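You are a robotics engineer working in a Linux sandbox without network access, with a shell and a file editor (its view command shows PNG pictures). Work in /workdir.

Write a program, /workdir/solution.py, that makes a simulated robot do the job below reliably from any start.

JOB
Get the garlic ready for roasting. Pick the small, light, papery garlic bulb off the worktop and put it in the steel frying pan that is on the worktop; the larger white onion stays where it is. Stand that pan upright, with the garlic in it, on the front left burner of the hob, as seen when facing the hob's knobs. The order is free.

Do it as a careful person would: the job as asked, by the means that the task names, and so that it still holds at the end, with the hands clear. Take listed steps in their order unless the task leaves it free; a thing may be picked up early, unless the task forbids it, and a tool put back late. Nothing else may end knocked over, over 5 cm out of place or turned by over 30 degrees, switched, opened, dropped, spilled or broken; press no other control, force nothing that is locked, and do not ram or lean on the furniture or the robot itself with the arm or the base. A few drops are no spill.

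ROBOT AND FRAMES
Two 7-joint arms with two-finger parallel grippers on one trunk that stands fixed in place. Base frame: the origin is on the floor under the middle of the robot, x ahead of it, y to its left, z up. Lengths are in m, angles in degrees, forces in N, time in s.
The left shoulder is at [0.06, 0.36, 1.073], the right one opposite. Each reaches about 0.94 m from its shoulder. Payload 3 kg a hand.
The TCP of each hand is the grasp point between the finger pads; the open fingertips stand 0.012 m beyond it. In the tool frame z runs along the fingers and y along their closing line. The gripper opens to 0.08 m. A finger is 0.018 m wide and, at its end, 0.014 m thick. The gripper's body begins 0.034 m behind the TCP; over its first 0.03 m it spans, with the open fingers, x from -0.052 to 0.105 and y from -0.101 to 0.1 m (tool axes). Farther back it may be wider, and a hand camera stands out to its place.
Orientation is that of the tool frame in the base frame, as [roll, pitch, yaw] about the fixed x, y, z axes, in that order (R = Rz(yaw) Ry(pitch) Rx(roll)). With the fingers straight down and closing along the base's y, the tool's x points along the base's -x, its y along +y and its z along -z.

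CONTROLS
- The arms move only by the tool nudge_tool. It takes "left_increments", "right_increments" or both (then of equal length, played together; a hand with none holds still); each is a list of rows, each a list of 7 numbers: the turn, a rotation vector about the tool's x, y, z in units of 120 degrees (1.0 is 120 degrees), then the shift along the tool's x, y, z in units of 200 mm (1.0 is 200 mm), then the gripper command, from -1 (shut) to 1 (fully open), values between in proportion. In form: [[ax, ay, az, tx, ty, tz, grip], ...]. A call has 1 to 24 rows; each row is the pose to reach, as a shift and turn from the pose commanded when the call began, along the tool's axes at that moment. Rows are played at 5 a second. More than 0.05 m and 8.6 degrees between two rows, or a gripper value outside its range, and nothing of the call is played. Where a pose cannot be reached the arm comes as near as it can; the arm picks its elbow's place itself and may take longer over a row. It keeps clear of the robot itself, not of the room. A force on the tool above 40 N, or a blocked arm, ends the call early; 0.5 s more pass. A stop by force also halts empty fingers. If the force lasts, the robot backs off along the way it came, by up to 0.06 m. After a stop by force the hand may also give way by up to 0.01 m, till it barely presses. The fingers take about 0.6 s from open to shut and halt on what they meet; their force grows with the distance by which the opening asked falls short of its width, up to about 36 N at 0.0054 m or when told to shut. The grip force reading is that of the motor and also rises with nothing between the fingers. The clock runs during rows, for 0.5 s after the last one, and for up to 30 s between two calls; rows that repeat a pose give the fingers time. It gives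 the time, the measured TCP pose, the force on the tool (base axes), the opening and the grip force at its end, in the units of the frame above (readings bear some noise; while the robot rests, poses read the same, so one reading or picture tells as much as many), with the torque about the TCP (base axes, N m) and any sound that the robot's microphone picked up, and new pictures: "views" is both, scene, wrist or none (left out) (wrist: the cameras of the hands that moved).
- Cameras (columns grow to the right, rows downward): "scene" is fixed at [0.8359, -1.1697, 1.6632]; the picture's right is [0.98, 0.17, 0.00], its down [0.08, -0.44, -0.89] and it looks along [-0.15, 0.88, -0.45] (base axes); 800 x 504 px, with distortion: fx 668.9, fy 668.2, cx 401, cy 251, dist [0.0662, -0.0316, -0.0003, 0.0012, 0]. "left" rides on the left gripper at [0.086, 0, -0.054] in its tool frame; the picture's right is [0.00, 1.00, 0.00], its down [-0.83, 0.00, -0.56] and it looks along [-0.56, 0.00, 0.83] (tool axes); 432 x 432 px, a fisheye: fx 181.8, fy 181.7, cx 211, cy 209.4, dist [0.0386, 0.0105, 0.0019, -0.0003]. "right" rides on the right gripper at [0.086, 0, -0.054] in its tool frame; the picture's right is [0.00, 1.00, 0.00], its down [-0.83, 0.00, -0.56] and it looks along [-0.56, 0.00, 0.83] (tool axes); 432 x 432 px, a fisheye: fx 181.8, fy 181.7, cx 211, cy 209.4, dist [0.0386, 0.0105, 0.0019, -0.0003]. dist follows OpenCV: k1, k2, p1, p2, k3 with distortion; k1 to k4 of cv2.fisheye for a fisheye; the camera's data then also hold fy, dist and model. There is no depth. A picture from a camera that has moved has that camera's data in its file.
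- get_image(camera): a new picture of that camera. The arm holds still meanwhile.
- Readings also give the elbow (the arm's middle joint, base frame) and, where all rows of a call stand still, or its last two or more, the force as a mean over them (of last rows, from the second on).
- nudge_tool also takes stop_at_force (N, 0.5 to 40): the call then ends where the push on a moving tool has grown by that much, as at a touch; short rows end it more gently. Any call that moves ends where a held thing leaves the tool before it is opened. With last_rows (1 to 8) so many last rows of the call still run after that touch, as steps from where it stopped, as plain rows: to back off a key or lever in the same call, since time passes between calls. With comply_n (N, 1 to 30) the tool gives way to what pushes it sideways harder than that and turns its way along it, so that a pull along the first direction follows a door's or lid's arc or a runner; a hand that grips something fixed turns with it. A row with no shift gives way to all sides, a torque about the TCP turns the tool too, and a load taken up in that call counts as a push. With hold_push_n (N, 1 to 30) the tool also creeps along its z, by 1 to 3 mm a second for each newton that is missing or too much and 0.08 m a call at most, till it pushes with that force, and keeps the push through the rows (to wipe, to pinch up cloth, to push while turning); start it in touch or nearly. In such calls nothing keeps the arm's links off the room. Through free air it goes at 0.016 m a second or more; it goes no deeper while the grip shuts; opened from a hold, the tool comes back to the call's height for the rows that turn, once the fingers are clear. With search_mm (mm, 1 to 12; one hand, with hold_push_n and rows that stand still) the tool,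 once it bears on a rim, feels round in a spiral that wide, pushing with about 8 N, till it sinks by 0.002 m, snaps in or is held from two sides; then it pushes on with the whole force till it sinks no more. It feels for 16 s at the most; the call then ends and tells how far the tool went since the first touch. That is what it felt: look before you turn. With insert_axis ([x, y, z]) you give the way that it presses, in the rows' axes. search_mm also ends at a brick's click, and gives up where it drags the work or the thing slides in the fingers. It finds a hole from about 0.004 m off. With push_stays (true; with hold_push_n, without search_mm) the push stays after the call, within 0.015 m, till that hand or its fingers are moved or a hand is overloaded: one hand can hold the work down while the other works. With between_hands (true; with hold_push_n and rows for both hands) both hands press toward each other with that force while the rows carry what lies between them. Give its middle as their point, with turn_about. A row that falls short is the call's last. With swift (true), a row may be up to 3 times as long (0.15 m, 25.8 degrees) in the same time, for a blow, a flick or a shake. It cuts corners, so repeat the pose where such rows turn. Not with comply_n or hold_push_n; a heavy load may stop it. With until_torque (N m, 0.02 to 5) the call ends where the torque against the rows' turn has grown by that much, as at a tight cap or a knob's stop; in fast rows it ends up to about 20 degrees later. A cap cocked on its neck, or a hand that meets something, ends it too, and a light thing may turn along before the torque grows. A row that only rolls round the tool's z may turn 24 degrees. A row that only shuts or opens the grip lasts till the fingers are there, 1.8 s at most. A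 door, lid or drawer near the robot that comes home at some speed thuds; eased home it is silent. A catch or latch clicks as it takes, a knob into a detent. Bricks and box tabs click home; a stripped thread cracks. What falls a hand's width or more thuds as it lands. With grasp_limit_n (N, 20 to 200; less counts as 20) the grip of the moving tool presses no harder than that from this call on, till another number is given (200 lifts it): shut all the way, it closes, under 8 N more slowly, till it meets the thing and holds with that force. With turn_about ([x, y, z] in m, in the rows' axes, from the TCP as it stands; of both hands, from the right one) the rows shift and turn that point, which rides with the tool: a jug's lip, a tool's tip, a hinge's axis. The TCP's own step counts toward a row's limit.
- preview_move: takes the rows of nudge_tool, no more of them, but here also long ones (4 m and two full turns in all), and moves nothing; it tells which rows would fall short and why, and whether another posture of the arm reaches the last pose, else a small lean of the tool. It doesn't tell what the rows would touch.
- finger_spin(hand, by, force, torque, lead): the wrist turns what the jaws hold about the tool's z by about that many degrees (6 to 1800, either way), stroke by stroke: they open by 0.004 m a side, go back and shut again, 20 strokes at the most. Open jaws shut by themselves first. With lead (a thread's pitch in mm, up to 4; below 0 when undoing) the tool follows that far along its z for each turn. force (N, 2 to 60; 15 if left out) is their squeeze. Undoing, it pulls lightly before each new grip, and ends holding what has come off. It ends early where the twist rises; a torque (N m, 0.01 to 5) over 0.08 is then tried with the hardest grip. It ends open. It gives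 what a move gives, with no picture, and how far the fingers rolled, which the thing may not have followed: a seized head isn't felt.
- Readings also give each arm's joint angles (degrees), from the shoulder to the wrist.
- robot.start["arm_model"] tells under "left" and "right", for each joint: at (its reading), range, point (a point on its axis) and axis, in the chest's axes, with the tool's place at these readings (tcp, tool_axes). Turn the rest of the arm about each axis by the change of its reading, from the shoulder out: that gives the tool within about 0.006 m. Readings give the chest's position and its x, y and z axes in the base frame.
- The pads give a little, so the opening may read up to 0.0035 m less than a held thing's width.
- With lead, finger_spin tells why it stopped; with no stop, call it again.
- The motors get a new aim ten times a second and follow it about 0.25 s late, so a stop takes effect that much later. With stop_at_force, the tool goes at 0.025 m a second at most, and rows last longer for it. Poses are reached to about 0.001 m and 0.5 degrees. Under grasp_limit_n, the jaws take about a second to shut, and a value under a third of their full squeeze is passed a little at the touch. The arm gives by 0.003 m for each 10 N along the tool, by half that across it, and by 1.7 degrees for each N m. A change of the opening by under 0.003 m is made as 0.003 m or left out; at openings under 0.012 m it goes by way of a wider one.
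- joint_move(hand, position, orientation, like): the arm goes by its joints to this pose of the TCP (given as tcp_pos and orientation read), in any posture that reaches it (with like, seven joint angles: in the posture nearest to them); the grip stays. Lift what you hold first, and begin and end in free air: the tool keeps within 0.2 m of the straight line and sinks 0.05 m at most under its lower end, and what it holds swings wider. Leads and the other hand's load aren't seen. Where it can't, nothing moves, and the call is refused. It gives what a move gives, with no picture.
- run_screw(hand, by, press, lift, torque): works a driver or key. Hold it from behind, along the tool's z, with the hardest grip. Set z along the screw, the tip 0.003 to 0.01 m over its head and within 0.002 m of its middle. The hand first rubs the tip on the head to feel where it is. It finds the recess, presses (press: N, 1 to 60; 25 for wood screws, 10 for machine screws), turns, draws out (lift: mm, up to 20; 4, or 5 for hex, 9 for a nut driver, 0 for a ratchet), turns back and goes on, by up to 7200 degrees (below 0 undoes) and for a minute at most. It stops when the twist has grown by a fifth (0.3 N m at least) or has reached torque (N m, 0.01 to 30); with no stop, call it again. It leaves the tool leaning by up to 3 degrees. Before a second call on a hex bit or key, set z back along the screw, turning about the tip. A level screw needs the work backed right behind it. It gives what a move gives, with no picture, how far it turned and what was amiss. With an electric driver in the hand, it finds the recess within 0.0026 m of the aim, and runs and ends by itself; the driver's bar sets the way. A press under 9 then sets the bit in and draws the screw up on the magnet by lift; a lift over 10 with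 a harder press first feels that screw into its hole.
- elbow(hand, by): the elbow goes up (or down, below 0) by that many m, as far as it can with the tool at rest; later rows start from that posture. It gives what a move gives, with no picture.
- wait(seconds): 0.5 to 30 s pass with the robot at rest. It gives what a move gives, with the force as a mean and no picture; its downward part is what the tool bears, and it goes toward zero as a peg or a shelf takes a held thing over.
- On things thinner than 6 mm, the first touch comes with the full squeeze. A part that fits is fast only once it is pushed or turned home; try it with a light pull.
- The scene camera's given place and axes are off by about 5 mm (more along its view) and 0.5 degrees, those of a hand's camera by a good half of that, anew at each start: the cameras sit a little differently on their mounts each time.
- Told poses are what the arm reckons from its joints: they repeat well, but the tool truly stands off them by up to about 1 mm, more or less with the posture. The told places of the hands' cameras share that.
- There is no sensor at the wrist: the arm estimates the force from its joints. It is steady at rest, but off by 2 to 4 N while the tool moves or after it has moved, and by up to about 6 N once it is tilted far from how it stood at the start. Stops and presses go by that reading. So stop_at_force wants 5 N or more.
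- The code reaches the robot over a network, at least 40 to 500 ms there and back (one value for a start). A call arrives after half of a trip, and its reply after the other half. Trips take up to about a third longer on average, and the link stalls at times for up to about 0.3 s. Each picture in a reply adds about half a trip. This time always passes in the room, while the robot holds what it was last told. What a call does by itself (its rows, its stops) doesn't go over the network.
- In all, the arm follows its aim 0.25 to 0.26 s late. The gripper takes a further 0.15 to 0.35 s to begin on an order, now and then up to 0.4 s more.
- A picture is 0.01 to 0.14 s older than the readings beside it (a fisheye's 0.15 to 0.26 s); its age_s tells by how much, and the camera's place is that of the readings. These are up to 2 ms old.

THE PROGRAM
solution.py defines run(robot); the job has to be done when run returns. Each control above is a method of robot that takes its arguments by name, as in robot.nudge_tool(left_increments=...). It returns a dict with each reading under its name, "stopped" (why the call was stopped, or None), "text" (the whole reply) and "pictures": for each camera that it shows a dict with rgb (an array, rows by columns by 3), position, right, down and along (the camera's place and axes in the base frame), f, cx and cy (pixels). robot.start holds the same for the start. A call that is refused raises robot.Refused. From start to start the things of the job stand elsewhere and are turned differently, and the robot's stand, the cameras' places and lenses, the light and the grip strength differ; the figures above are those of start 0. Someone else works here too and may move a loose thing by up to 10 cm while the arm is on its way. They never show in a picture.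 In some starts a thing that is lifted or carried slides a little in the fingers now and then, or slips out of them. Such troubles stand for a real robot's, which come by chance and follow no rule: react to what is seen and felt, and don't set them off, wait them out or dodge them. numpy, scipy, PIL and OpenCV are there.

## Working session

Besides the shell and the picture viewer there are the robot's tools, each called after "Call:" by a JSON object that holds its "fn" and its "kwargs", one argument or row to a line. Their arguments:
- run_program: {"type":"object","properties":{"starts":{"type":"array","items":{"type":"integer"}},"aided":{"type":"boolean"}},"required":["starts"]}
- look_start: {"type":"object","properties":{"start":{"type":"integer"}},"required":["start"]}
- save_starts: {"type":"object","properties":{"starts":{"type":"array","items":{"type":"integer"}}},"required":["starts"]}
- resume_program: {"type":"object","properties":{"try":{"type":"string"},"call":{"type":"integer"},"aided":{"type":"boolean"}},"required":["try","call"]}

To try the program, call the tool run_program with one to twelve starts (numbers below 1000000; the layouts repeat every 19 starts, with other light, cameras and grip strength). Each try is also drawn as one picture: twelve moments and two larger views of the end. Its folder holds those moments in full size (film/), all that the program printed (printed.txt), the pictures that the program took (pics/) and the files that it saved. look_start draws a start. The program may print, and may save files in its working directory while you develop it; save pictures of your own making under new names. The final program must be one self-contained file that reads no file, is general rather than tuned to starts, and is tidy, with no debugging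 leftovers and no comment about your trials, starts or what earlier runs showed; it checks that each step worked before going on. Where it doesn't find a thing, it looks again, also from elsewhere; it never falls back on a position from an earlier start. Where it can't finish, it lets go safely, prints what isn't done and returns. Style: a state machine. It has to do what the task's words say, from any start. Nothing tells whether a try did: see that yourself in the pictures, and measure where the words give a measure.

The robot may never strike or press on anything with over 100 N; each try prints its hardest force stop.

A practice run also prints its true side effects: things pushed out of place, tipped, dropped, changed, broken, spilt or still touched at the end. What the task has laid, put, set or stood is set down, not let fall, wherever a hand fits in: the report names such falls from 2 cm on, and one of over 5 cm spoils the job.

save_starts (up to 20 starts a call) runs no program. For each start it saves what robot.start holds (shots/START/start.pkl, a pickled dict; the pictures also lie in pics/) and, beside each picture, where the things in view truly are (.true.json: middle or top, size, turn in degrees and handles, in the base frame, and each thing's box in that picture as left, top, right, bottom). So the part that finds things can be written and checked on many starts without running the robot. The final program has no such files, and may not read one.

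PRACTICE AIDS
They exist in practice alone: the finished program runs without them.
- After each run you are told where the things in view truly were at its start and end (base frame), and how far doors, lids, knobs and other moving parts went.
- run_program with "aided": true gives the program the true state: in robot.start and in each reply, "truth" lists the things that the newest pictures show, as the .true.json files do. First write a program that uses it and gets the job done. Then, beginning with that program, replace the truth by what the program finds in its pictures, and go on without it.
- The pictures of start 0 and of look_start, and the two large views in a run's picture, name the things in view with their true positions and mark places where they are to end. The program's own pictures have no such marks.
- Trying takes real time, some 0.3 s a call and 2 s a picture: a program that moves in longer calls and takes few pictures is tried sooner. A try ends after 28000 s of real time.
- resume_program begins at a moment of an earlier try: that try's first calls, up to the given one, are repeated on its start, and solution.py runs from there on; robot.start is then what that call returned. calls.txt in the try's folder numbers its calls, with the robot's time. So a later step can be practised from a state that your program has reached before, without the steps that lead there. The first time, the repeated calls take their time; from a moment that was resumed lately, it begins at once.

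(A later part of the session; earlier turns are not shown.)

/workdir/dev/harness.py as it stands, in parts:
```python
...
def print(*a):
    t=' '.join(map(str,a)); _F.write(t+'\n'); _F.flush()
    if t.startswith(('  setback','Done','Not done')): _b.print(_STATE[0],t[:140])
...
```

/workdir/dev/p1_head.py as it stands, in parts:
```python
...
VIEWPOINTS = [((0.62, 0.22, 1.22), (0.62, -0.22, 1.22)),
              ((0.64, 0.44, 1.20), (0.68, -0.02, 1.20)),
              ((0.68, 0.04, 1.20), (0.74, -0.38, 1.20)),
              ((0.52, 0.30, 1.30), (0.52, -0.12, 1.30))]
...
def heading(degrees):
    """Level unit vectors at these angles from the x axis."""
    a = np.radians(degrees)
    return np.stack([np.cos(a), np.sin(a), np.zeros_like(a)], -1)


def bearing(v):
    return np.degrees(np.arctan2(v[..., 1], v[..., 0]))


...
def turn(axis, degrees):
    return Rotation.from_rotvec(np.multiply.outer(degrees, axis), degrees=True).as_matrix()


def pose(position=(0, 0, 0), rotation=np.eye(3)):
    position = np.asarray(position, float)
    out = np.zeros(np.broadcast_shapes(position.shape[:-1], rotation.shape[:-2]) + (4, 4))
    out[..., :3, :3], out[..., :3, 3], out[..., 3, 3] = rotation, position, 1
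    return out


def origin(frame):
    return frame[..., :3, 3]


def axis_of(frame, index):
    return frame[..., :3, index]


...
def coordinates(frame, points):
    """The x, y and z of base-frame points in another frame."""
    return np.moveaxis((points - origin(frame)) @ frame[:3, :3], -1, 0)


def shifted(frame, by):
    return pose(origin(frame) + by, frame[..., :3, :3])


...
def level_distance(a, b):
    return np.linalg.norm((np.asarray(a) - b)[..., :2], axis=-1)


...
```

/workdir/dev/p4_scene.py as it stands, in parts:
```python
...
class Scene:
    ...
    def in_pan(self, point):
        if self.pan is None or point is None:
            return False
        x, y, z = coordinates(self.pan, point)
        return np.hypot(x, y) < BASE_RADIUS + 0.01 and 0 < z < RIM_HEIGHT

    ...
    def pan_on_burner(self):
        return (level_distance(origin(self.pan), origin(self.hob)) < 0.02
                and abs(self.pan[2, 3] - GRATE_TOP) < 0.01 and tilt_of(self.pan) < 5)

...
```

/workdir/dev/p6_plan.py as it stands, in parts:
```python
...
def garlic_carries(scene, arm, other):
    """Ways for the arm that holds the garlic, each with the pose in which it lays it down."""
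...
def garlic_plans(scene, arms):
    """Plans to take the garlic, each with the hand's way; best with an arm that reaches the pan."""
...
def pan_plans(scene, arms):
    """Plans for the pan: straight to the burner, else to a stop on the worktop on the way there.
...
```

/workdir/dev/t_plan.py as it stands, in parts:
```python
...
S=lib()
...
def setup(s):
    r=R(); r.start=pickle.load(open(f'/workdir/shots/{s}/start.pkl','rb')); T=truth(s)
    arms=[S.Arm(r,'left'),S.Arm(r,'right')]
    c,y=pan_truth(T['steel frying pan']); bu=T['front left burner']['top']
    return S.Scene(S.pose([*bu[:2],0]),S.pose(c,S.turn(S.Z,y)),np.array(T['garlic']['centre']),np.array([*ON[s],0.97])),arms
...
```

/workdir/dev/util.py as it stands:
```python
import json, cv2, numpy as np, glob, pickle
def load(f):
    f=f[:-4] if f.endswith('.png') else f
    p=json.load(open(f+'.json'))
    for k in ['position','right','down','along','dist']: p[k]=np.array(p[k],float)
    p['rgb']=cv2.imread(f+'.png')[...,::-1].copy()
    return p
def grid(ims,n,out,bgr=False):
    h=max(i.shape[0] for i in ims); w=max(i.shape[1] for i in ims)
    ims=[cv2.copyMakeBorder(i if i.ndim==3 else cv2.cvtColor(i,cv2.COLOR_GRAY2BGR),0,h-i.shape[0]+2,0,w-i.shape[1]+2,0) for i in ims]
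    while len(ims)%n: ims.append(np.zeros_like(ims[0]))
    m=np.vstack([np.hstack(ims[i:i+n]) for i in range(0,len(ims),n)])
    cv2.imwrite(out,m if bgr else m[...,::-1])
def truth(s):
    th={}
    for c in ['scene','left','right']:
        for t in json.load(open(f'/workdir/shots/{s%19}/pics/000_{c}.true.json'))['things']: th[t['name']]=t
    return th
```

```bash
cd /workdir/dev; cat p6_plan.py p7_job.py
```

```text
# ---------------------------------------------------------------------------- planning

@dataclass
class Plan:
    """Which arm takes a thing, its tool's pose in the thing's frame, and the pan's next place."""
    arm: Arm
    grip: np.ndarray
    goal: np.ndarray = None


def garlic_load():
    """The shut gripper with the garlic, in the tool's frame."""
    rings = [ring(GARLIC_RADIUS * np.cos(a), GARLIC_RADIUS * np.sin(a), 10) for a in (0, 0.7, 1.3)]
    return np.vstack([gripper_shape(2 * GARLIC_RADIUS), *rings])


def pan_load(grip):
    """The shut gripper with the pan, in the tool's frame."""
    underside = np.vstack([ring(BASE_RADIUS / 2, 0, 8), ring(BASE_RADIUS, 0, 24),
                           ring((BASE_RADIUS + RIM_RADIUS) / 2, RIM_HEIGHT / 3, 30),
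                           ring(RIM_RADIUS, RIM_HEIGHT - 0.004, 36),
                           handle_points(np.linspace(0.11, 0.26, 12)) - HANDLE_RADIUS * Z])
    return np.vstack([gripper_shape(2 * HANDLE_RADIUS), transform(np.linalg.inv(grip), underside)])


def braced_grip(roll):
    """The tool's pose in the pan's frame, rolled round the root of the handle."""
    along = np.array([np.cos(np.radians(HANDLE_SLOPE)), 0, np.sin(np.radians(HANDLE_SLOPE))])
    return pose(handle_points(GRIP_RADIUS), turn(along, roll) @ turn(Y, GRIP_LEAN) @ FINGERS_DOWN)


def route(scene, tools, shape, headroom):
    """Bend a line of tool poses forward and upward, so that a shape passes clear of everything."""
    apart = abs(np.subtract.outer(*[np.arange(len(tools))] * 2))

    def ramped(need):
        return np.max(need - 0.012 * np.maximum(apart - 1, 0), axis=1).clip(0)[:, None]

    tools = shifted(tools, -ramped(scene.overreach(tools, shape)) * axis_of(scene.hob, 0))
    return shifted(tools, ramped(headroom - scene.headroom(tools, shape, 0.02)) * Z)


def pan_route(scene, grip, goal):
    """The tool's way with the pan, from just above where it is to just above its goal."""
    return route(scene.without_pan(), blend(scene.pan, goal) @ grip, pan_load(grip), PAN_HEADROOM)


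def awkwardness(scene, arm, tools, opening, hover):
    """A cost for bringing the open hand to each pose from its hover; infinite if it cannot be."""
    way, shape = backed_off(tools[:, None], hover * np.array([0, 0.15, 0.4, 1])), gripper_shape(opening)
    slack = arm.slack(way).min(axis=1)
    free, roomy = (scene.headroom(way, shape, margin).min(axis=1) > 0.004 for margin in (0.006, 0.02))
    cost = 1 - slack + ~roomy + 50 * scene.overreach(tools, shape)
    return np.where(free & (slack > 0), cost, np.inf)


def garlic_poses(scene, arm, point, opening, hover):
    """Tool poses that take or lay the garlic at a point, each with its cost, the best first."""
    leans, yaws = (a.ravel() for a in np.meshgrid(np.arange(-35, 36, 5), np.arange(0, 360, 15)))
    tools = pose(point + GARLIC_GRIP * Z,
                 turn(Z, bearing(point - arm.shoulder) + yaws) @ turn(Y, leans) @ FINGERS_DOWN)
    costs = (awkwardness(replace(scene, garlic=None), arm, tools, opening, hover) + abs(leans) / 25
             + abs(arm.posture(tools)[1] - arm.posture(arm.tool)[1]) / 240)
    return [(costs[i], tools[i]) for i in np.argsort(costs) if np.isfinite(costs[i])]


def garlic_takes(scene, arm, point):
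    return garlic_poses(scene, arm, point, WIDE_OPEN, GARLIC_HOVER)


def lays_in_pan(scene, arm):
    """Tool poses that lay the garlic in the middle of the pan, or a little nearer to the arm."""
    middle = origin(scene.pan) + (FLOOR_HEIGHT + GARLIC_MIDDLE) * Z
    nearer = heading(bearing(arm.shoulder - middle))
    lays = [(cost + 40 * off, tool) for off in (0, 0.012, 0.024) for cost, tool in
            garlic_poses(scene, arm, middle + off * nearer, GARLIC_RELEASE, RIM_HEIGHT)]
    return sorted(lays, key=lambda lay: lay[0])


def lays_for_other(scene, arm, other):
    """Tool poses that lay the garlic on the worktop, where the other arm can take it on."""
    if lays_in_pan(scene, other):
        spots = plane_grid((-0.15, 0, 0.18, 0.8), 0.04, WORKTOP + GARLIC_MIDDLE).reshape(-1, 3)
        for spot in sorted(transform(scene.hob, spots), key=lambda s: max(
                level_distance(s, arm.shoulder), level_distance(s, other.shoulder))):
            surroundings = spot + np.vstack([ring(radius, 0, 12) for radius in (0.02, 0.05)])
            if replace(scene, garlic=None).height(surroundings, 0.01).max() == WORKTOP:
                lays = garlic_poses(scene, arm, spot, GARLIC_RELEASE, RIM_HEIGHT)
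                if lays and garlic_takes(scene, other, spot):
                    return lays
    return []


def garlic_carries(scene, arm, other):
    """Ways for the arm that holds the garlic, each with the pose in which it lays it down."""
    def lays():
        yield from lays_in_pan(scene, arm)[:8]
        yield from lays_for_other(scene, arm, other)[:4]

    for _, lay in lays():
        way = route(scene, arm.line(arm.tool, shifted(lay, RIM_HEIGHT * Z)), garlic_load(),
                    GARLIC_HEADROOM)
        if arm.slack(way).min() > 0:
            yield way, lay


def garlic_plans(scene, arms):
    """Plans to take the garlic, each with the hand's way; best with an arm that reaches the pan."""
    options = []
    for arm, other in (arms, arms[::-1]):
        takes = garlic_takes(scene, arm, scene.garlic)
        lays = takes and lays_in_pan(scene, arm)
        if lays or (takes and lays_for_other(scene, arm, other)):
            options += [(cost + (lays[0][0] if lays else 10), arm, tool) for cost, tool in takes[:4]]
    for _, arm, tool in sorted(options, key=lambda option: option[0]):
        yield Plan(arm, shifted(tool, -scene.garlic)), [backed_off(tool, GARLIC_HOVER), tool]


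def pan_moves(scene, arms, goals):
    """Plans that take the pan to one of the goals in one go, each with the hand's way."""
    options = []
    for arm, roll, (rank, goal) in product(arms, range(-30, 31, 10), enumerate(goals)):
        grip = braced_grip(roll)
        ends = np.array([scene.pan, goal]) @ grip
        cost = awkwardness(scene.without_pan(), arm, ends, HANDLE_RELEASE, PAN_HOVER).sum()
        if np.isfinite(cost):
            way = [backed_off(ends[0], PAN_HOVER), ends[0], *pan_route(scene, grip, goal), ends[1]]
            slack = arm.slack(np.array(way)).min()
            if slack > 0:
                options.append((cost - slack + abs(roll) / 20 + rank / 2, Plan(arm, grip, goal), way))
    return [option[1:] for option in sorted(options, key=lambda option: option[0])]


def pan_plans(scene, arms):
    """Plans for the pan: straight to the burner, else to a stop on the worktop on the way there.
    On the burner the handle lies along a bar of the grate, which bears the pan best."""
    burner = [scene.hob @ pose(GRATE_TOP * Z, turn(Z, yaw)) for yaw in (180, -90, 90)]
    yield from pan_moves(scene, arms, burner)[:6]
    for left, forward, yaw in product(np.arange(0.25, 0.56, 0.06), (0.05, 0.11), (180, -140, 140)):
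        stop = scene.hob @ pose([-forward, left, WORKTOP], turn(Z, yaw))
        floor = transform(stop, plane_grid((-0.1, 0.11) * 2, 0.02, 0).reshape(-1, 3))
        if (scene.without_pan().height(floor, 0.01).max() == WORKTOP
                and progress(np.array([scene.pan, stop]), (0.05, 20))[-1] > 1
                and pan_moves(replace(scene.without_pan(), pan=stop), arms, burner)):
            yield from pan_moves(scene, arms, [stop])[:2]


# ----------------------------------------------------------------------- state machine

class State(Enum):
    SURVEY = auto()
    APPROACH_GARLIC = auto()
    TAKE_GARLIC = auto()
    CARRY_GARLIC = auto()
    LAY_GARLIC = auto()
    APPROACH_PAN = auto()
    TAKE_PAN = auto()
    CARRY_PAN = auto()
    SET_PAN = auto()
    PUT_BACK = auto()
    LET_GO = auto()
    FINISH = auto()
    END = auto()


class Job:
    """Each state is the method of the same name: it does one step and returns the next state.
    A step that has not worked raises Setback; the hand is then emptied for a new survey."""

    AFTER_SETBACK = {State.PUT_BACK: State.LET_GO, State.LET_GO: State.SURVEY,
                     State.SURVEY: State.SURVEY, State.FINISH: State.END}
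    MOST_SETBACKS, MOST_STEPS = 10, 100

    def __init__(self, robot):
        self.robot = robot
        self.arms = [Arm(robot, "left"), Arm(robot, "right")]
        self.scene = Scene()
        self.plan = None
        self.source = None  # the tool's pose where the thing in hand was taken
        self.camera_error = None  # in the tool's frame, as found with the pan still standing
        self.setbacks = self.steps = 0

    def run(self):
        state = State.SURVEY
        while state is not State.END:
            self.steps += 1
            if self.steps > self.MOST_STEPS and state not in self.AFTER_SETBACK:
                state = State.PUT_BACK
            print(state.name)
            try:
                state = getattr(self, state.name.lower())()
            except (Setback, self.robot.Refused) as trouble:
                print(f"  setback: {trouble}")
                self.setbacks += 1
                state = self.AFTER_SETBACK.get(state, State.PUT_BACK)

    # Helpers.

    def other(self, arm):
        return self.arms[arm is self.arms[0]]

    def travel(self, arm, goal):
        """Take an empty hand to a pose."""
        if not arm.is_at(goal):
            line = arm.line(arm.tool, goal)
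            if self.scene.hob is not None:
                line = route(self.scene, line, gripper_shape(arm.width), 0.04)
            arm.move(np.concatenate([line, [goal]]), BRISK)

    def stand_at(self, arm, position):
        self.travel(arm, pose(position, turn(Y, -12) @ FINGERS_DOWN))

    def stand_back(self, arm):
        self.stand_at(arm, WAITING_PLACE * [1, arm.sign, 1])

    def adopt(self, plans):
        """Take the first plan that the robot finds it can follow, with the other arm away."""
        for plan, way in islice(plans, 16):
            arm = plan.arm
            self.stand_back(self.other(arm))
            if arm.can_follow([*arm.line(arm.tool, way[0]), *way]):
                self.plan = plan
                return True
        return False

    def hover_over(self, thing, height):
        """Bring the plan's hand, open, to its hover over a thing, and take a picture."""
        arm = self.plan.arm
        if arm.width < WIDE_OPEN - 0.003:
            arm.set_fingers(WIDE_OPEN)
        self.travel(arm, backed_off(thing @ self.plan.grip, height))
        return arm.look()

    def close_on(self, name, widths, squeeze):
        arm = self.plan.arm
        self.source = arm.tool
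        arm.set_fingers(0, grasp_limit_n=squeeze)
        if not arm.holds(widths):
            raise Setback(f"the fingers have not got the {name}")

    def release(self, opening):
        arm = self.plan.arm
        arm.set_fingers(opening)
        arm.move([backed_off(arm.tool, 0.06)], GENTLE)

    def look_at_held_pan(self):
        """Update the pan's pose and the grip from the picture."""
        arm = self.plan.arm
        if not arm.holds(HANDLE_WIDTHS):
            raise Setback("the pan has left the fingers")
        view = arm.look()
        view.eye -= arm.tool[:3, :3] @ self.camera_error
        pan = refind_held_pan(view, arm.tool, self.plan.grip)
        if pan is None:
            raise Setback("the pan is not seen in the hand")
        self.scene.pan, self.plan.grip = pan, np.linalg.inv(pan) @ arm.tool

    # States.

    def survey(self):
        """Look the worktop over, from one place after another, and choose what to do."""
        scene = self.scene
        if self.setbacks > self.MOST_SETBACKS or self.steps > self.MOST_STEPS:
            return State.FINISH
        for places in VIEWPOINTS:
            for arm, place in sorted(zip(self.arms, places), key=lambda pair: pair[0].sign * (
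                    pair[0].tool[1, 3] - pair[1][1])):  # the one that moves outward goes first
                self.stand_at(arm, place)
            views = [arm.look() for arm in self.arms]
            if scene.hob is None:
                scene.hob = find_hob(views)
            scene.pan = find_pan(views)
            if scene.hob is not None and scene.pan is not None:
                scene.find_vegetables(views)
                if scene.garlic is not None:
                    return self.choose()
        return State.FINISH

    def choose(self):
        scene = self.scene
        if not scene.in_pan(scene.garlic) and tilt_of(scene.pan) < 5:
            if self.adopt(garlic_plans(scene, self.arms)):
                return State.APPROACH_GARLIC
        if not scene.pan_on_burner():
            if self.adopt(pan_plans(scene, self.arms)):
                return State.APPROACH_PAN
        return State.FINISH

    def approach_garlic(self):
        scene, expected = self.scene, self.scene.garlic
        scene.find_vegetables([self.hover_over(pose(expected), GARLIC_HOVER)])
        if scene.garlic is None:
            raise Setback("the garlic is not seen from above")
        if level_distance(scene.garlic, expected) > 0.012:
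            return self.choose()
        return State.TAKE_GARLIC

    def take_garlic(self):
        scene, arm, expected = self.scene, self.plan.arm, self.scene.garlic
        arm.move([backed_off(shifted(self.plan.grip, expected), 0.045)], GENTLE, stop_at_force=8)
        scene.find_vegetables([arm.look()])
        if scene.garlic is None or level_distance(scene.garlic, expected) > 0.012:
            raise Setback("the garlic is not below the fingers")
        grasp = shifted(self.plan.grip, scene.garlic)
        arm.move(backed_off(grasp, [0.035, 0]), GENTLE, stop_at_force=8)
        self.close_on("garlic", GARLIC_WIDTHS, GARLIC_SQUEEZE)
        scene.garlic = None
        return State.CARRY_GARLIC

    def carry_garlic(self):
        scene, arm, other = self.scene, self.plan.arm, self.other(self.plan.arm)
        for way, lay in garlic_carries(scene, arm, other):
            if arm.can_follow([arm.tool, *way, lay]):
                break
        else:
            raise Setback("there is no way to lay the garlic down")
        arm.move(way, GENTLE)
        self.plan.goal = lay
        if not scene.in_pan(origin(lay)):
            return State.LAY_GARLIC
        view, expected = arm.look(), scene.pan
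        pan = refind_bowl(view, expected)
        if pan is None:
            pan = find_pan([view, other.look()])
        if pan is None:
            raise Setback("the pan is not where it was")
        scene.pan = pan
        if level_distance(origin(pan), origin(expected)) > 0.015:
            return State.CARRY_GARLIC
        return State.LAY_GARLIC

    def lay_garlic(self):
        arm, lay = self.plan.arm, self.plan.goal
        arm.move([shifted(lay, 0.012 * Z)], GENTLE, stop_at_force=8)
        arm.lower(0.015, force=6)
        if not arm.holds(GARLIC_WIDTHS):
            raise Setback("the garlic has left the fingers")
        self.release(GARLIC_RELEASE)
        return State.SURVEY

    def approach_pan(self):
        scene, expected = self.scene, self.scene.pan
        pan = refind_pan(self.hover_over(expected, PAN_HOVER), expected)
        if pan is None:
            raise Setback("the pan is not where it was")
        if scene.in_pan(scene.garlic):
            scene.garlic = scene.garlic + origin(pan) - origin(expected)
        scene.pan = pan
        if level_distance(origin(pan), origin(expected)) > 0.012:
            return self.choose()
        return State.TAKE_PAN

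    def take_pan(self):
        scene, arm = self.scene, self.plan.arm
        grasp = scene.pan @ self.plan.grip
        arm.set_fingers(HANDLE_RELEASE)
        arm.move(backed_off(grasp, [0.05, 0]), GENTLE, stop_at_force=8)
        self.close_on("pan's handle", HANDLE_WIDTHS, FULL_SQUEEZE)
        error = sight_error(arm.look(), scene.pan)
        if error is None:
            raise Setback("the pan is not in the hand as it should be")
        self.camera_error = error @ arm.tool[:3, :3]
        scene.garlic = scene.without_pan().garlic
        arm.move([shifted(arm.tool, PAN_HEADROOM * Z)], (0.006, 1))
        return State.CARRY_PAN

    def carry_pan(self):
        """Carry the pan one stretch, after a look at how it hangs."""
        self.look_at_held_pan()
        line = pan_route(self.scene, self.plan.grip, self.plan.goal)
        marks = progress(line, GENTLE)
        stretches = int(marks[-1] / 9) + 1
        self.plan.arm.move(line[marks <= marks[-1] / stretches], GENTLE)
        return State.CARRY_PAN if stretches > 1 else State.SET_PAN

    def set_pan(self):
        arm = self.plan.arm
        self.look_at_held_pan()
        rest = self.plan.goal @ self.plan.grip
        arm.move([shifted(rest, 0.012 * Z)], (0.006, 1))
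        arm.lower(0.024, force=10)
        if abs(arm.tool[2, 3] - rest[2, 3]) > 0.01:
            raise Setback("the pan has not come to rest at the expected height")
        self.release(HANDLE_RELEASE)
        return State.SURVEY

    def put_back(self):
        """Bring what the hand still holds back over the place where it was taken."""
        arm = self.plan.arm
        if arm.holds(HANDLE_WIDTHS):
            scene, load = self.scene.without_pan(), pan_load(self.plan.grip)
        elif arm.holds(GARLIC_WIDTHS):
            scene, load = self.scene, garlic_load()
        else:
            return State.LET_GO
        if level_distance(origin(arm.tool), origin(self.source)) > 0.01:
            arm.move(route(scene, arm.line(arm.tool, self.source), load, PAN_HEADROOM), GENTLE)
        return State.LET_GO

    def let_go(self):
        """Set down what the hand still holds, and draw the hand away."""
        arm = self.plan.arm
        if arm.holds(HANDLE_WIDTHS) or arm.holds(GARLIC_WIDTHS):
            arm.lower(arm.tool[2, 3] - WORKTOP, force=10)
        self.release(max(arm.width + 0.02, HANDLE_RELEASE))
        return State.SURVEY

    def finish(self):
        scene = self.scene
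        garlic_done = scene.in_pan(scene.garlic)
        pan_done = scene.hob is not None and scene.pan is not None and scene.pan_on_burner()
        if not garlic_done:
            print("Not done: the garlic is not seen in the pan.")
        if not pan_done:
            print("Not done: the pan is not seen standing on the front left burner.")
        if garlic_done and pan_done:
            print("Done: the pan stands on the front left burner with the garlic in it.")
        for arm in self.arms:
            self.stand_back(arm)
        return State.END


def run(robot):
    Job(robot).run()
```

```bash
cd /workdir/dev; cat harness.py show.sh data.py; ls /workdir /workdir/runs 2>/dev/null | head -80
```

```text
# ---- development harness
import json as _json, time as _time, builtins as _b
_F=open('debug.txt','w')
def print(*a):
    t=' '.join(map(str,a)); _F.write(t+'\n'); _F.flush()
    if t.startswith(('  setback','Done','Not done')): _b.print(_STATE[0],t[:140])
class _Spy:
    def __init__(s, robot):
        s._r=robot; s.start=robot.start; s.Refused=robot.Refused; s.truth={}; s.log=[]; s.last=robot.start; s.n=0
        s._t(robot.start)
    def _t(s,o):
        for t in o.get('truth') or []:
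            if t['name'] in ('garlic','steel frying pan'):
                k=t['name'][-6:]; v=[*t['centre'],t['yaw'],t['tilt']]
                if k not in s.truth or np.abs(np.subtract(v[:3],s.truth[k][:3])).max()>0.002 or abs(v[4]-s.truth[k][4])>0.7: print('      TRUE',k,v)
                s.truth[k]=v
    def __getattr__(s,name):
        f=getattr(s._r,name)
        def g(**k):
            if s.n>500: raise SystemExit('harness: too many calls')
            o=f(**k); s.n+=1
            if name=='nudge_tool':
                s.last=o; h='left' if 'left_increments' in k else 'right'
                print('    #%d'%s.n,h[0],len(k[h+'_increments']),'t',o['t'],o[h+'_tcp_pos'],o[h+'_orientation'],'F',o[h+'_contact_force'],'M',o[h+'_moment'],'w',o[h+'_width'],'q7',o[h+'_joint angles'][6],o['stopped'] or '')
                ex=[(a,o[a]) for a in o if not a.startswith(('left_','right_','chest')) and 'allow a turn' not in a and a not in('t','text','stopped','pictures','truth')]
                if ex: print('      EXTRA',str(ex)[:400])
            elif name=='preview_move':
                print('    #%d'%s.n,'preview',[str(o[a])[:150] for a in o if 'short' in a])
            elif name=='get_image':
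                h=k['camera']; print('    #%d'%s.n,'image',h)
                s.log.append(dict(n=s.n,hand=h,state=_STATE[0],position=list(map(float,o['pictures'][h]['position'])),tcp=s.last[h+'_tcp_pos'],ori=s.last[h+'_orientation'],width=s.last[h+'_width'],truth=[t for t in o.get('truth') or [] if 'knob' not in t['name']]))
                _json.dump(s.log,open('log.json','w'))
            s._t(o)
            return o
        return g
_STATE=['']
def _wrap(name):
    f=getattr(Job,name)
    def g(self):
        _STATE[0]=name
        try: return f(self)
        finally:
            sc=self.scene; r=lambda v: None if v is None else np.round(v,3).tolist()
            print('   =',name,'hob',None if sc.hob is None else r(sc.hob[:2,3]),'pan',None if sc.pan is None else (r(origin(sc.pan)),round(float(bearing(axis_of(sc.pan,0)))),round(float(tilt_of(sc.pan)),1)),'garlic',r(sc.garlic),'onion',r(sc.onion))
    setattr(Job,name,g)
for _s in State:
    if _s is not State.END: _wrap(_s.name.lower())
def run(robot):
    Job(_Spy(robot)).run()
#!/bin/bash
# compact view of a run's debug log
f=$(ls -d /workdir/runs/*_start$1 | tail -1)/debug.txt
if [ "$2" = all ]; then cut -c1-230 $f; else awk '!/^    #/ || /stopped|preview \[.[r]/' $f | grep -v "^[A-Z_]*$" | sed 's/hob \[[^]]*\] //' | cut -c1-${2:-200}; fi
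import sys; sys.path.insert(0,'/workdir/dev')
from util import *
import os, re
from scipy.spatial.transform import Rotation
def P4(p,o):
    T=np.eye(4); T[:3,:3]=Rotation.from_euler('xyz',o,degrees=True).as_matrix(); T[:3,3]=p; return T
def pan_truth(t):
    a=np.radians(t['yaw']); u=np.array([np.cos(a),np.sin(a),0]); c=np.array(t['centre'])-0.075*u; c[2]=t['foot_top_z'][0]; return c,t['yaw']
def gather():
    out=[]
    for d in sorted(glob.glob('/workdir/runs/006_start*')):
        s=int(d.split('start')[-1]); log=json.load(open(glob.glob(d+'/**/log.json',recursive=True)[0]))
        pics=[load(f) for f in sorted(glob.glob(d+'/pics/*.png')) if 'scene' not in f]
        for e in log:
            pic=min(pics,key=lambda p:np.linalg.norm(p['position']-e['position']))
            out.append(dict(start=s,tag=e['tag'],hand=e['hand'],pic=pic,tool=P4(e['tcp'],e['ori']),width=e['width'],truth=truth(s)))
    return out
def starts(rng=range(19)):
    out=[]
    for s in rng:
        d=pickle.load(open(f'/workdir/shots/{s}/start.pkl','rb'))
        for h in('left','right'):
            out.append(dict(start=s,tag='start',hand=h,pic=d['pictures'][h],tool=P4(d[h+'_tcp_pos'],d[h+'_orientation']),width=d[h+'_width'],truth=truth(s)))
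    return out
def lib(*parts):
    import types
    m=types.ModuleType('sol'); sys.modules['sol']=m
    fs=[glob.glob(f'/workdir/dev/p{p}_*.py')[0] for p in parts] if parts else sorted(glob.glob('/workdir/dev/p[0-9]_*.py'))
    for f in fs: exec(compile(open(f).read(),f,'exec'),m.__dict__)
    return m
def norm(a,lo,hi): return np.nan_to_num(np.clip((a-lo)/(hi-lo),0,1)*255).astype(np.uint8)
def shots(run):
    """pictures of a harness run with tool pose"""
    d=glob.glob('/workdir/runs/'+run)[-1]; log=json.load(open(d+'/log.json'))
    fs=[f for f in sorted(glob.glob(d+'/pics/*.png')) if 'scene' not in f and not os.path.basename(f).startswith('000')]
    out=[]
    for e,f in zip(log,fs):
        assert e['hand'] in f
        out.append(dict(e,file=f,tool=P4(e['tcp'],e['ori']),T={t['name']:t for t in e.get('truth') or []}))
    return out
def view(S,e): return S.View(load(e['file']),e['tool'],e['width'])
/workdir:
__pycache__
dev
pics
runs
shots
solution.py
start0

/workdir/runs:
002_start3
003_start3
004_start3
005_start3
006_start19
006_start20
006_start21
006_start23
006_start24
006_start25
006_start26
006_start28
006_start31
006_start32
007_start0
007_start3
008_start0
008_start12
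008_start13
008_start14
008_start4
008_start9
009_start4
009_start5
009_start6
009_start9
010_start1
010_start10
010_start11
010_start15
010_start16
010_start17
010_start18
010_start2
010_start6
010_start7
010_start8
```

```bash
cd /workdir/dev; ./show.sh 10 | cut -c1-220
```

```text
      TRUE garlic [0.69, 0.197, 0.959, 86.0, 0]
      TRUE ng pan [0.654, 0.004, 0.996, 180.0, 0]
   = survey pan ([0.73, 0.002, 0.94], -180, 0.0) garlic [0.692, 0.196, 0.959] onion [0.739, 0.454, 0.97]
   = approach_garlic pan ([0.73, 0.002, 0.94], -180, 0.0) garlic [0.693, 0.197, 0.959] onion [0.741, 0.457, 0.97]
   = take_garlic pan ([0.73, 0.002, 0.94], -180, 0.0) garlic None onion [0.741, 0.457, 0.97]
      TRUE garlic [0.726, 0.006, 1.007, 42.0, 5]
   = carry_garlic pan ([0.73, 0.002, 0.94], -180, 0.0) garlic None onion [0.741, 0.457, 0.97]
      TRUE garlic [0.726, 0.006, 0.977, 42.0, 5]
    #17 l 12 t 29.8 [0.73, 0.0022, 0.9697] [-179.8, 4.7, 136.9] F [-0.9, 0.9, 2.5] M [-0.1, 0.04, 0.22] w 0.0455 q7 -10.9 stopped in row 12 (left hand): the force on the tool changed by as much as was
      EXTRA [('stopped in row 12 (left hand)', "the force on the tool changed by as much as was asked; the commanded pose now lies on the row's line, as far along as the tool got")]
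      TRUE garlic [0.726, 0.006, 0.966, 42.0, 5]
      TRUE garlic [0.726, 0.005, 0.966, 42.0, 0]
   = lay_garlic pan ([0.73, 0.002, 0.94], -180, 0.0) garlic None onion [0.741, 0.457, 0.97]
   = survey pan ([0.73, 0.002, 0.94], -180, 0.0) garlic [0.73, 0.002, 0.966] onion [0.738, 0.453, 0.97]
   = approach_pan pan ([0.727, 0.004, 0.94], -180, 0.0) garlic [0.726, 0.003, 0.966] onion [0.738, 0.453, 0.97]
      TRUE garlic [0.725, 0.005, 0.99, 42.0, 0]
      TRUE ng pan [0.653, 0.004, 1.02, 180.0, 0]
   = take_pan pan ([0.727, 0.004, 0.94], -180, 0.0) garlic None onion [0.738, 0.453, 0.97]
    #35 r 11 t 64.6 [0.6249, -0.1075, 1.0711] [179.8, -6.4, 0.2] F [-0.1, -1.0, -0.7] M [0.39, 0.09, -0.08] w 0.0 q7 -151.3 stopped in row 10 (right hand): the held thing left the tool; the commanded 
      EXTRA [('stopped in row 10 (right hand)', 'the held thing left the tool; the commanded pose is now the measured one')]
      TRUE garlic [0.666, -0.062, 0.968, -162.0, 29]
      TRUE ng pan [0.658, -0.091, 0.996, -144.0, 0]
   = carry_pan pan ([0.726, 0.004, 0.964], -180, 0.5) garlic None onion [0.738, 0.453, 0.97]
  setback: stopped in row 10 (right hand): the held thing left the tool; the commanded pose is now the measured one
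   = put_back pan ([0.726, 0.004, 0.964], -180, 0.5) garlic None onion [0.738, 0.453, 0.97]
      TRUE garlic [0.672, -0.072, 0.966, -166.0, 0]
   = let_go pan ([0.726, 0.004, 0.964], -180, 0.5) garlic None onion [0.738, 0.453, 0.97]
   = survey pan ([0.719, -0.048, 0.94], -144, 0.0) garlic [0.672, -0.07, 0.966] onion [0.739, 0.453, 0.97]
   = approach_pan pan ([0.718, -0.047, 0.94], -144, 0.0) garlic [0.67, -0.069, 0.966] onion [0.739, 0.453, 0.97]
      TRUE garlic [0.671, -0.073, 0.989, -166.0, 1]
      TRUE ng pan [0.657, -0.091, 1.019, -144.0, 1]
   = take_pan pan ([0.718, -0.047, 0.94], -144, 0.0) garlic None onion [0.739, 0.453, 0.97]
      TRUE garlic [0.691, -0.156, 1.044, 177.0, 0]
      TRUE ng pan [0.673, -0.17, 1.074, -161.0, 0]
   = carry_pan pan ([0.716, -0.048, 0.962], -144, 0.9) garlic None onion [0.739, 0.453, 0.97]
      TRUE garlic [0.72, -0.249, 1.039, 161.0, 5]
      TRUE ng pan [0.699, -0.255, 1.07, -177.0, 5]
   = carry_pan pan ([0.742, -0.146, 1.018], -161, 1.3) garlic None onion [0.739, 0.453, 0.97]
      TRUE garlic [0.721, -0.25, 1.027, 160.0, 2]
      TRUE ng pan [0.699, -0.257, 1.057, -178.0, 2]
    #60 r 19 t 115.9 [0.6512, -0.2578, 1.0433] [-178.3, -8.5, -0.3] F [-0.9, -3.0, -3.2] M [0.54, 0.12, -0.01] w 0.015 q7 -169.3 stopped in row 14 (right hand): the force on the tool changed by as muc
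      EXTRA [('stopped in row 14 (right hand)', "the force on the tool changed by as much as was asked; the commanded pose now lies on the row's line, as far along as the tool got")]
      TRUE garlic [0.721, -0.249, 1.016, 160.0, 2]
      TRUE ng pan [0.699, -0.256, 1.045, -178.0, 2]
      TRUE garlic [0.721, -0.249, 1.015, 160.0, 1]
      TRUE ng pan [0.699, -0.256, 1.045, -178.0, 1]
      TRUE garlic [0.721, -0.249, 1.016, 160.0, 0]
      TRUE ng pan [0.7, -0.257, 1.045, -178.0, 0]
   = set_pan pan ([0.772, -0.256, 1.014], -178, 2.5) garlic None onion [0.739, 0.453, 0.97]
   = survey pan ([0.776, -0.256, 0.99], -178, 0.0) garlic [0.723, -0.248, 1.016] onion [0.739, 0.456, 0.97]
Done: the pan stands on the front left burner with the garlic in it.
   = finish pan ([0.776, -0.256, 0.99], -178, 0.0) garlic [0.723, -0.248, 1.016] onion [0.739, 0.456, 0.97]
```

```bash
cd /workdir/runs; for d in 007_* 008_* 009_start4 009_start5 009_start9 010_*; do echo "== $d"; awk '/^[A-Z_]+$/{st=$0} /TRUE/{ if (st ~ /SURVEY|APPROACH|TAKE_GARLIC/) print st, $0}' $d/debug.txt 2>/dev/null | head -6 | cut -c1-100; done; ls 010_start10; cat 010_start10/printed.txt | head; 
```

```text
== 007_start0
== 007_start3
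== 008_start0
TAKE_GARLIC       TRUE garlic [0.693, 0.426, 0.959, 142.0, 1]
== 008_start12
== 008_start13
== 008_start14
TAKE_GARLIC       TRUE garlic [0.782, 0.445, 0.959, 36.0, 0]
== 008_start4
TAKE_GARLIC       TRUE garlic [0.82, 0.281, 0.959, -61.0, 1]
SURVEY       TRUE garlic [0.81, 0.133, 1.054, -165.0, 12]
TAKE_GARLIC       TRUE garlic [0.819, 0.28, 0.959, -61.0, 1]
TAKE_GARLIC       TRUE garlic [0.819, 0.279, 0.959, -61.0, 1]
SURVEY       TRUE garlic [0.81, 0.136, 1.059, -164.0, 12]
TAKE_GARLIC       TRUE garlic [0.819, 0.278, 0.959, -61.0, 1]
== 008_start9
SURVEY       TRUE garlic [0.696, 0.104, 1.122, -106.0, 6]
SURVEY       TRUE garlic [0.621, 0.22, 1.218, -40.0, 7]
SURVEY       TRUE garlic [0.642, 0.44, 1.198, -40.0, 7]
SURVEY       TRUE garlic [0.682, 0.04, 1.198, -40.0, 7]
SURVEY       TRUE garlic [0.521, 0.3, 1.297, -40.0, 7]
== 009_start4
TAKE_GARLIC       TRUE garlic [0.82, 0.282, 0.959, -61.0, 1]
== 009_start5
== 009_start9
TAKE_GARLIC       TRUE garlic [0.762, 0.265, 0.959, 13.0, 1]
== 010_start1
TAKE_GARLIC       TRUE garlic [0.773, 0.373, 0.959, -106.0, 1]
== 010_start10
== 010_start11
TAKE_GARLIC       TRUE garlic [0.744, 0.251, 0.959, 66.0, 1]
== 010_start15
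== 010_start16
TAKE_GARLIC       TRUE garlic [0.747, 0.423, 0.959, -85.0, 1]
== 010_start17
== 010_start18
TAKE_GARLIC       TRUE garlic [0.732, 0.213, 0.959, 3.0, 2]
== 010_start2
TAKE_GARLIC       TRUE garlic [0.757, 0.3, 0.959, 89.0, 0]
== 010_start6
== 010_start7
== 010_start8
TAKE_GARLIC       TRUE garlic [0.759, 0.258, 0.959, -163.0, 0]
calls.txt
debug.txt
film
film.png
log.json
pics
printed.txt
solution.py
carry_pan   setback: stopped in row 10 (right hand): the held thing left the tool; the commanded pose is now the measured one
finish Done: the pan stands on the front left burner with the garlic in it.
```

```bash
cd /workdir/dev; cat t_plan.py; cat util.py; cat sheet.py
```

```text
from data import *
import time
S=lib()
ON={0:(0.737,0.512),1:(0.788,0.534),2:(0.787,0.616),3:(0.738,0.431),4:(0.839,0.451),5:(0.795,0.598),6:(0.735,0.538),7:(0.732,0.611),8:(0.788,0.386),9:(0.783,0.337),10:(0.737,0.453),11:(0.788,0.448),12:(0.789,0.315),13:(0.736,0.356),14:(0.834,0.528),15:(0.784,0.416),16:(0.785,0.552),17:(0.781,0.613),18:(0.783,0.455)}
class R:
    def preview_move(s,**k): return {}
def setup(s):
    r=R(); r.start=pickle.load(open(f'/workdir/shots/{s}/start.pkl','rb')); T=truth(s)
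    arms=[S.Arm(r,'left'),S.Arm(r,'right')]
    c,y=pan_truth(T['steel frying pan']); bu=T['front left burner']['top']
    return S.Scene(S.pose([*bu[:2],0]),S.pose(c,S.turn(S.Z,y)),np.array(T['garlic']['centre']),np.array([*ON[s],0.97])),arms
def d(t,a): return 'yaw %d lean %d slack %.2f'%(S.bearing(-S.axis_of(t,0)),180-S.tilt_of(t),a.slack(t))
if __name__=='__main__':
  for s in range(19):
    sc,arms=setup(s); t0=time.time()
    p=S.plan_garlic(sc,arms); out=f'{s}: '
    if p:
        l=S.lays_in_pan(sc,p.arm)
        out+=f'G {p.arm.side} '+d(S.shifted(p.grip,sc.garlic),p.arm)+' | lay '+(d(l[0][1],p.arm)+' off %.3f'%S.level_distance(S.origin(l[0][1]),S.origin(sc.pan)) if l else 'RELAY')
    sc.garlic=S.origin(sc.pan)+[0,0,0.026]
    q=S.plan_pan(sc,arms)
    if q:
        ln=S.pan_route(sc,q.grip,q.goal)
        out+=f' | P {q.arm.side} lean {180-S.tilt_of(q.grip):.0f} to {np.round(S.origin(q.goal),2)} {S.bearing(S.axis_of(q.goal,0)):.0f} slack {q.arm.slack(ln).min():.2f} top {ln[:,2,3].max():.3f}'
    print(out,'%.1fs'%(time.time()-t0))
import json, cv2, numpy as np, glob, pickle
def load(f):
    f=f[:-4] if f.endswith('.png') else f
    p=json.load(open(f+'.json'))
    for k in ['position','right','down','along','dist']: p[k]=np.array(p[k],float)
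    p['rgb']=cv2.imread(f+'.png')[...,::-1].copy()
    return p
def grid(ims,n,out,bgr=False):
    h=max(i.shape[0] for i in ims); w=max(i.shape[1] for i in ims)
    ims=[cv2.copyMakeBorder(i if i.ndim==3 else cv2.cvtColor(i,cv2.COLOR_GRAY2BGR),0,h-i.shape[0]+2,0,w-i.shape[1]+2,0) for i in ims]
    while len(ims)%n: ims.append(np.zeros_like(ims[0]))
    m=np.vstack([np.hstack(ims[i:i+n]) for i in range(0,len(ims),n)])
    cv2.imwrite(out,m if bgr else m[...,::-1])
def truth(s):
    th={}
    for c in ['scene','left','right']:
        for t in json.load(open(f'/workdir/shots/{s%19}/pics/000_{c}.true.json'))['things']: th[t['name']]=t
    return th
import sys; sys.path.insert(0,'/workdir/dev')
from util import *
import os
def sheet(run,pat,out='/tmp/w.jpg',n=4,scale=1,crop=None,sel=None):
    fs=sorted(glob.glob(f'/workdir/runs/{run}/pics/{pat}.png'))
    if sel is not None: fs=fs[sel]
    ims=[]
    for f in fs:
        im=cv2.imread(f)
        if crop: im=im[crop[1]:crop[3],crop[0]:crop[2]]
        im=cv2.resize(im,None,fx=scale,fy=scale,interpolation=cv2.INTER_CUBIC if scale>1 else cv2.INTER_AREA)
        cv2.putText(im,os.path.basename(f)[:-4],(5,im.shape[0]-6),0,0.5,(0,0,255),1); ims.append(im)
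    grid(ims,n,out,bgr=True); print(len(fs))
```

```bash
cd /workdir/dev; cat > t_stress.py <<'EOF'
from t_plan import *
import copy, sys
from multiprocessing import Pool
def free(sc,what):
    x,y,_=S.coordinates(sc.hob,sc.garlic); px,py,_=S.coordinates(sc.hob,S.origin(sc.pan))
    if S.level_distance(sc.garlic,S.origin(sc.pan))<0.125 or S.level_distance(sc.garlic,sc.onion)<0.065 or S.level_distance(sc.onion,S.origin(sc.pan))<0.137: return False
    if x<-0.22 or y<0.14 or px<-0.185 or py<0.115+0.065 or px>0.10 or x>0.15: return False
    return True
def trial(a):
    s,k=a; rng=np.random.default_rng(1000*s+k); what=['garlic','pan'][k%2]
    for _ in range(200):
        sc,arms=setup(s); dv=S.heading(rng.uniform(0,360))*rng.uniform(0.05,0.10)
        if what=='garlic': sc.garlic=sc.garlic+dv
        else: sc.pan=S.shifted(sc.pan,dv)@S.pose(rotation=S.turn(S.Z,rng.uniform(-20,20)))
        if free(sc,what): break
    else: return None
    for a_,p in zip(arms,S.VIEWPOINTS[0]): a_.tool=S.pose(p,S.turn(S.Y,-12)@S.FINGERS_DOWN)
    desc=f'{s} {what} g{np.round(sc.garlic[:2],3)} p{np.round(S.origin(sc.pan)[:2],3)} {S.bearing(S.axis_of(sc.pan,0)):.0f} o{sc.onion[:2]} hob{S.origin(sc.hob)[:2]} '; steps=[]
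    for _ in range(6):
        if not sc.in_pan(sc.garlic):
            g=next(S.garlic_plans(sc,arms),None)
            if g:
                pl,way=g; a_=pl.arm; t0=a_.tool; a_.tool=way[-1]; gp=sc.garlic; sc.garlic=None
                c=next(S.garlic_carries(sc,a_,arms[a_ is arms[0]]),None); a_.tool=t0
                if c is None: return desc+' '.join(steps)+' NOCARRY'
                sc.garlic=S.origin(c[1])-S.GARLIC_GRIP*S.Z; steps.append('G'+a_.side[0]+('' if sc.in_pan(sc.garlic) else '(relay)')); continue
        if not sc.pan_on_burner():
            p=next(S.pan_plans(sc,arms),None)
            if p:
                pl=p[0]
                if sc.in_pan(sc.garlic): sc.garlic=S.origin(pl.goal)+0.026*S.Z
                sc.pan=pl.goal; steps.append('P'+pl.arm.side[0]); continue
        break
    ok=sc.in_pan(sc.garlic) and sc.pan_on_burner()
    return desc+' '.join(steps)+(' OK' if ok else ' FAIL')
if __name__=='__main__':
    import collections,os
    with Pool(os.cpu_count()) as P: rs=[r for r in P.map(trial,[(s,k) for s in range(19) for k in range(int(sys.argv[1]))],chunksize=2) if r]
    print(len(rs),collections.Counter(r.split(']')[-1] for r in rs))
    for r in [r for r in rs if not r.endswith('OK')][:30]: print(r)
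EOF
nproc; time OMP_NUM_THREADS=1 python3 t_stress.py 20
```

```text
2
380 Counter({' Gl Pr OK': 294, ' Gl Pl Pr OK': 36, ' Gr Pr OK': 25, ' Gl(relay) Gr Pr OK': 9, ' Gl FAIL': 8, '  FAIL': 3, ' Pr Gl(relay) Gr OK': 2, ' Gl(relay) NOCARRY': 1, ' Gl(relay) Gr FAIL': 1, ' Gr FAIL': 1})
4 pan g[0.82  0.282] p[0.902 0.005] 112 o[0.839 0.451] hob[ 0.875 -0.31 ]  FAIL
4 pan g[0.82  0.282] p[0.878 0.01 ] 105 o[0.839 0.451] hob[ 0.875 -0.31 ]  FAIL
4 pan g[0.82  0.282] p[ 0.889 -0.055] 125 o[0.839 0.451] hob[ 0.875 -0.31 ] Gl(relay) NOCARRY
4 pan g[0.82  0.282] p[0.79 0.03] 101 o[0.839 0.451] hob[ 0.875 -0.31 ] Gl FAIL
4 pan g[0.82  0.282] p[ 0.922 -0.016] 119 o[0.839 0.451] hob[ 0.875 -0.31 ]  FAIL
4 pan g[0.82  0.282] p[ 0.889 -0.063] 105 o[0.839 0.451] hob[ 0.875 -0.31 ] Gl(relay) Gr FAIL
4 pan g[0.82  0.282] p[0.822 0.037] 119 o[0.839 0.451] hob[ 0.875 -0.31 ] Gl FAIL
5 pan g[0.739 0.481] p[0.796 0.194] 117 o[0.795 0.598] hob[ 0.825 -0.26 ] Gl FAIL
5 pan g[0.739 0.481] p[0.797 0.182] 124 o[0.795 0.598] hob[ 0.825 -0.26 ] Gl FAIL
5 pan g[0.739 0.481] p[0.829 0.081] 119 o[0.795 0.598] hob[ 0.825 -0.26 ] Gl FAIL
5 pan g[0.739 0.481] p[0.768 0.154] 123 o[0.795 0.598] hob[ 0.825 -0.26 ] Gl FAIL
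13 pan g[0.67  0.137] p[ 0.676 -0.137] -41 o[0.736 0.356] hob[ 0.775 -0.36 ] Gr FAIL
13 pan g[0.67  0.137] p[ 0.673 -0.06 ] -3 o[0.736 0.356] hob[ 0.775 -0.36 ] Gl FAIL
14 pan g[0.781 0.448] p[0.857 0.165] -89 o[0.834 0.528] hob[ 0.875 -0.31 ] Gl FAIL
real	1m43.287s
user	2m41.714s
sys	0m42.110s
```

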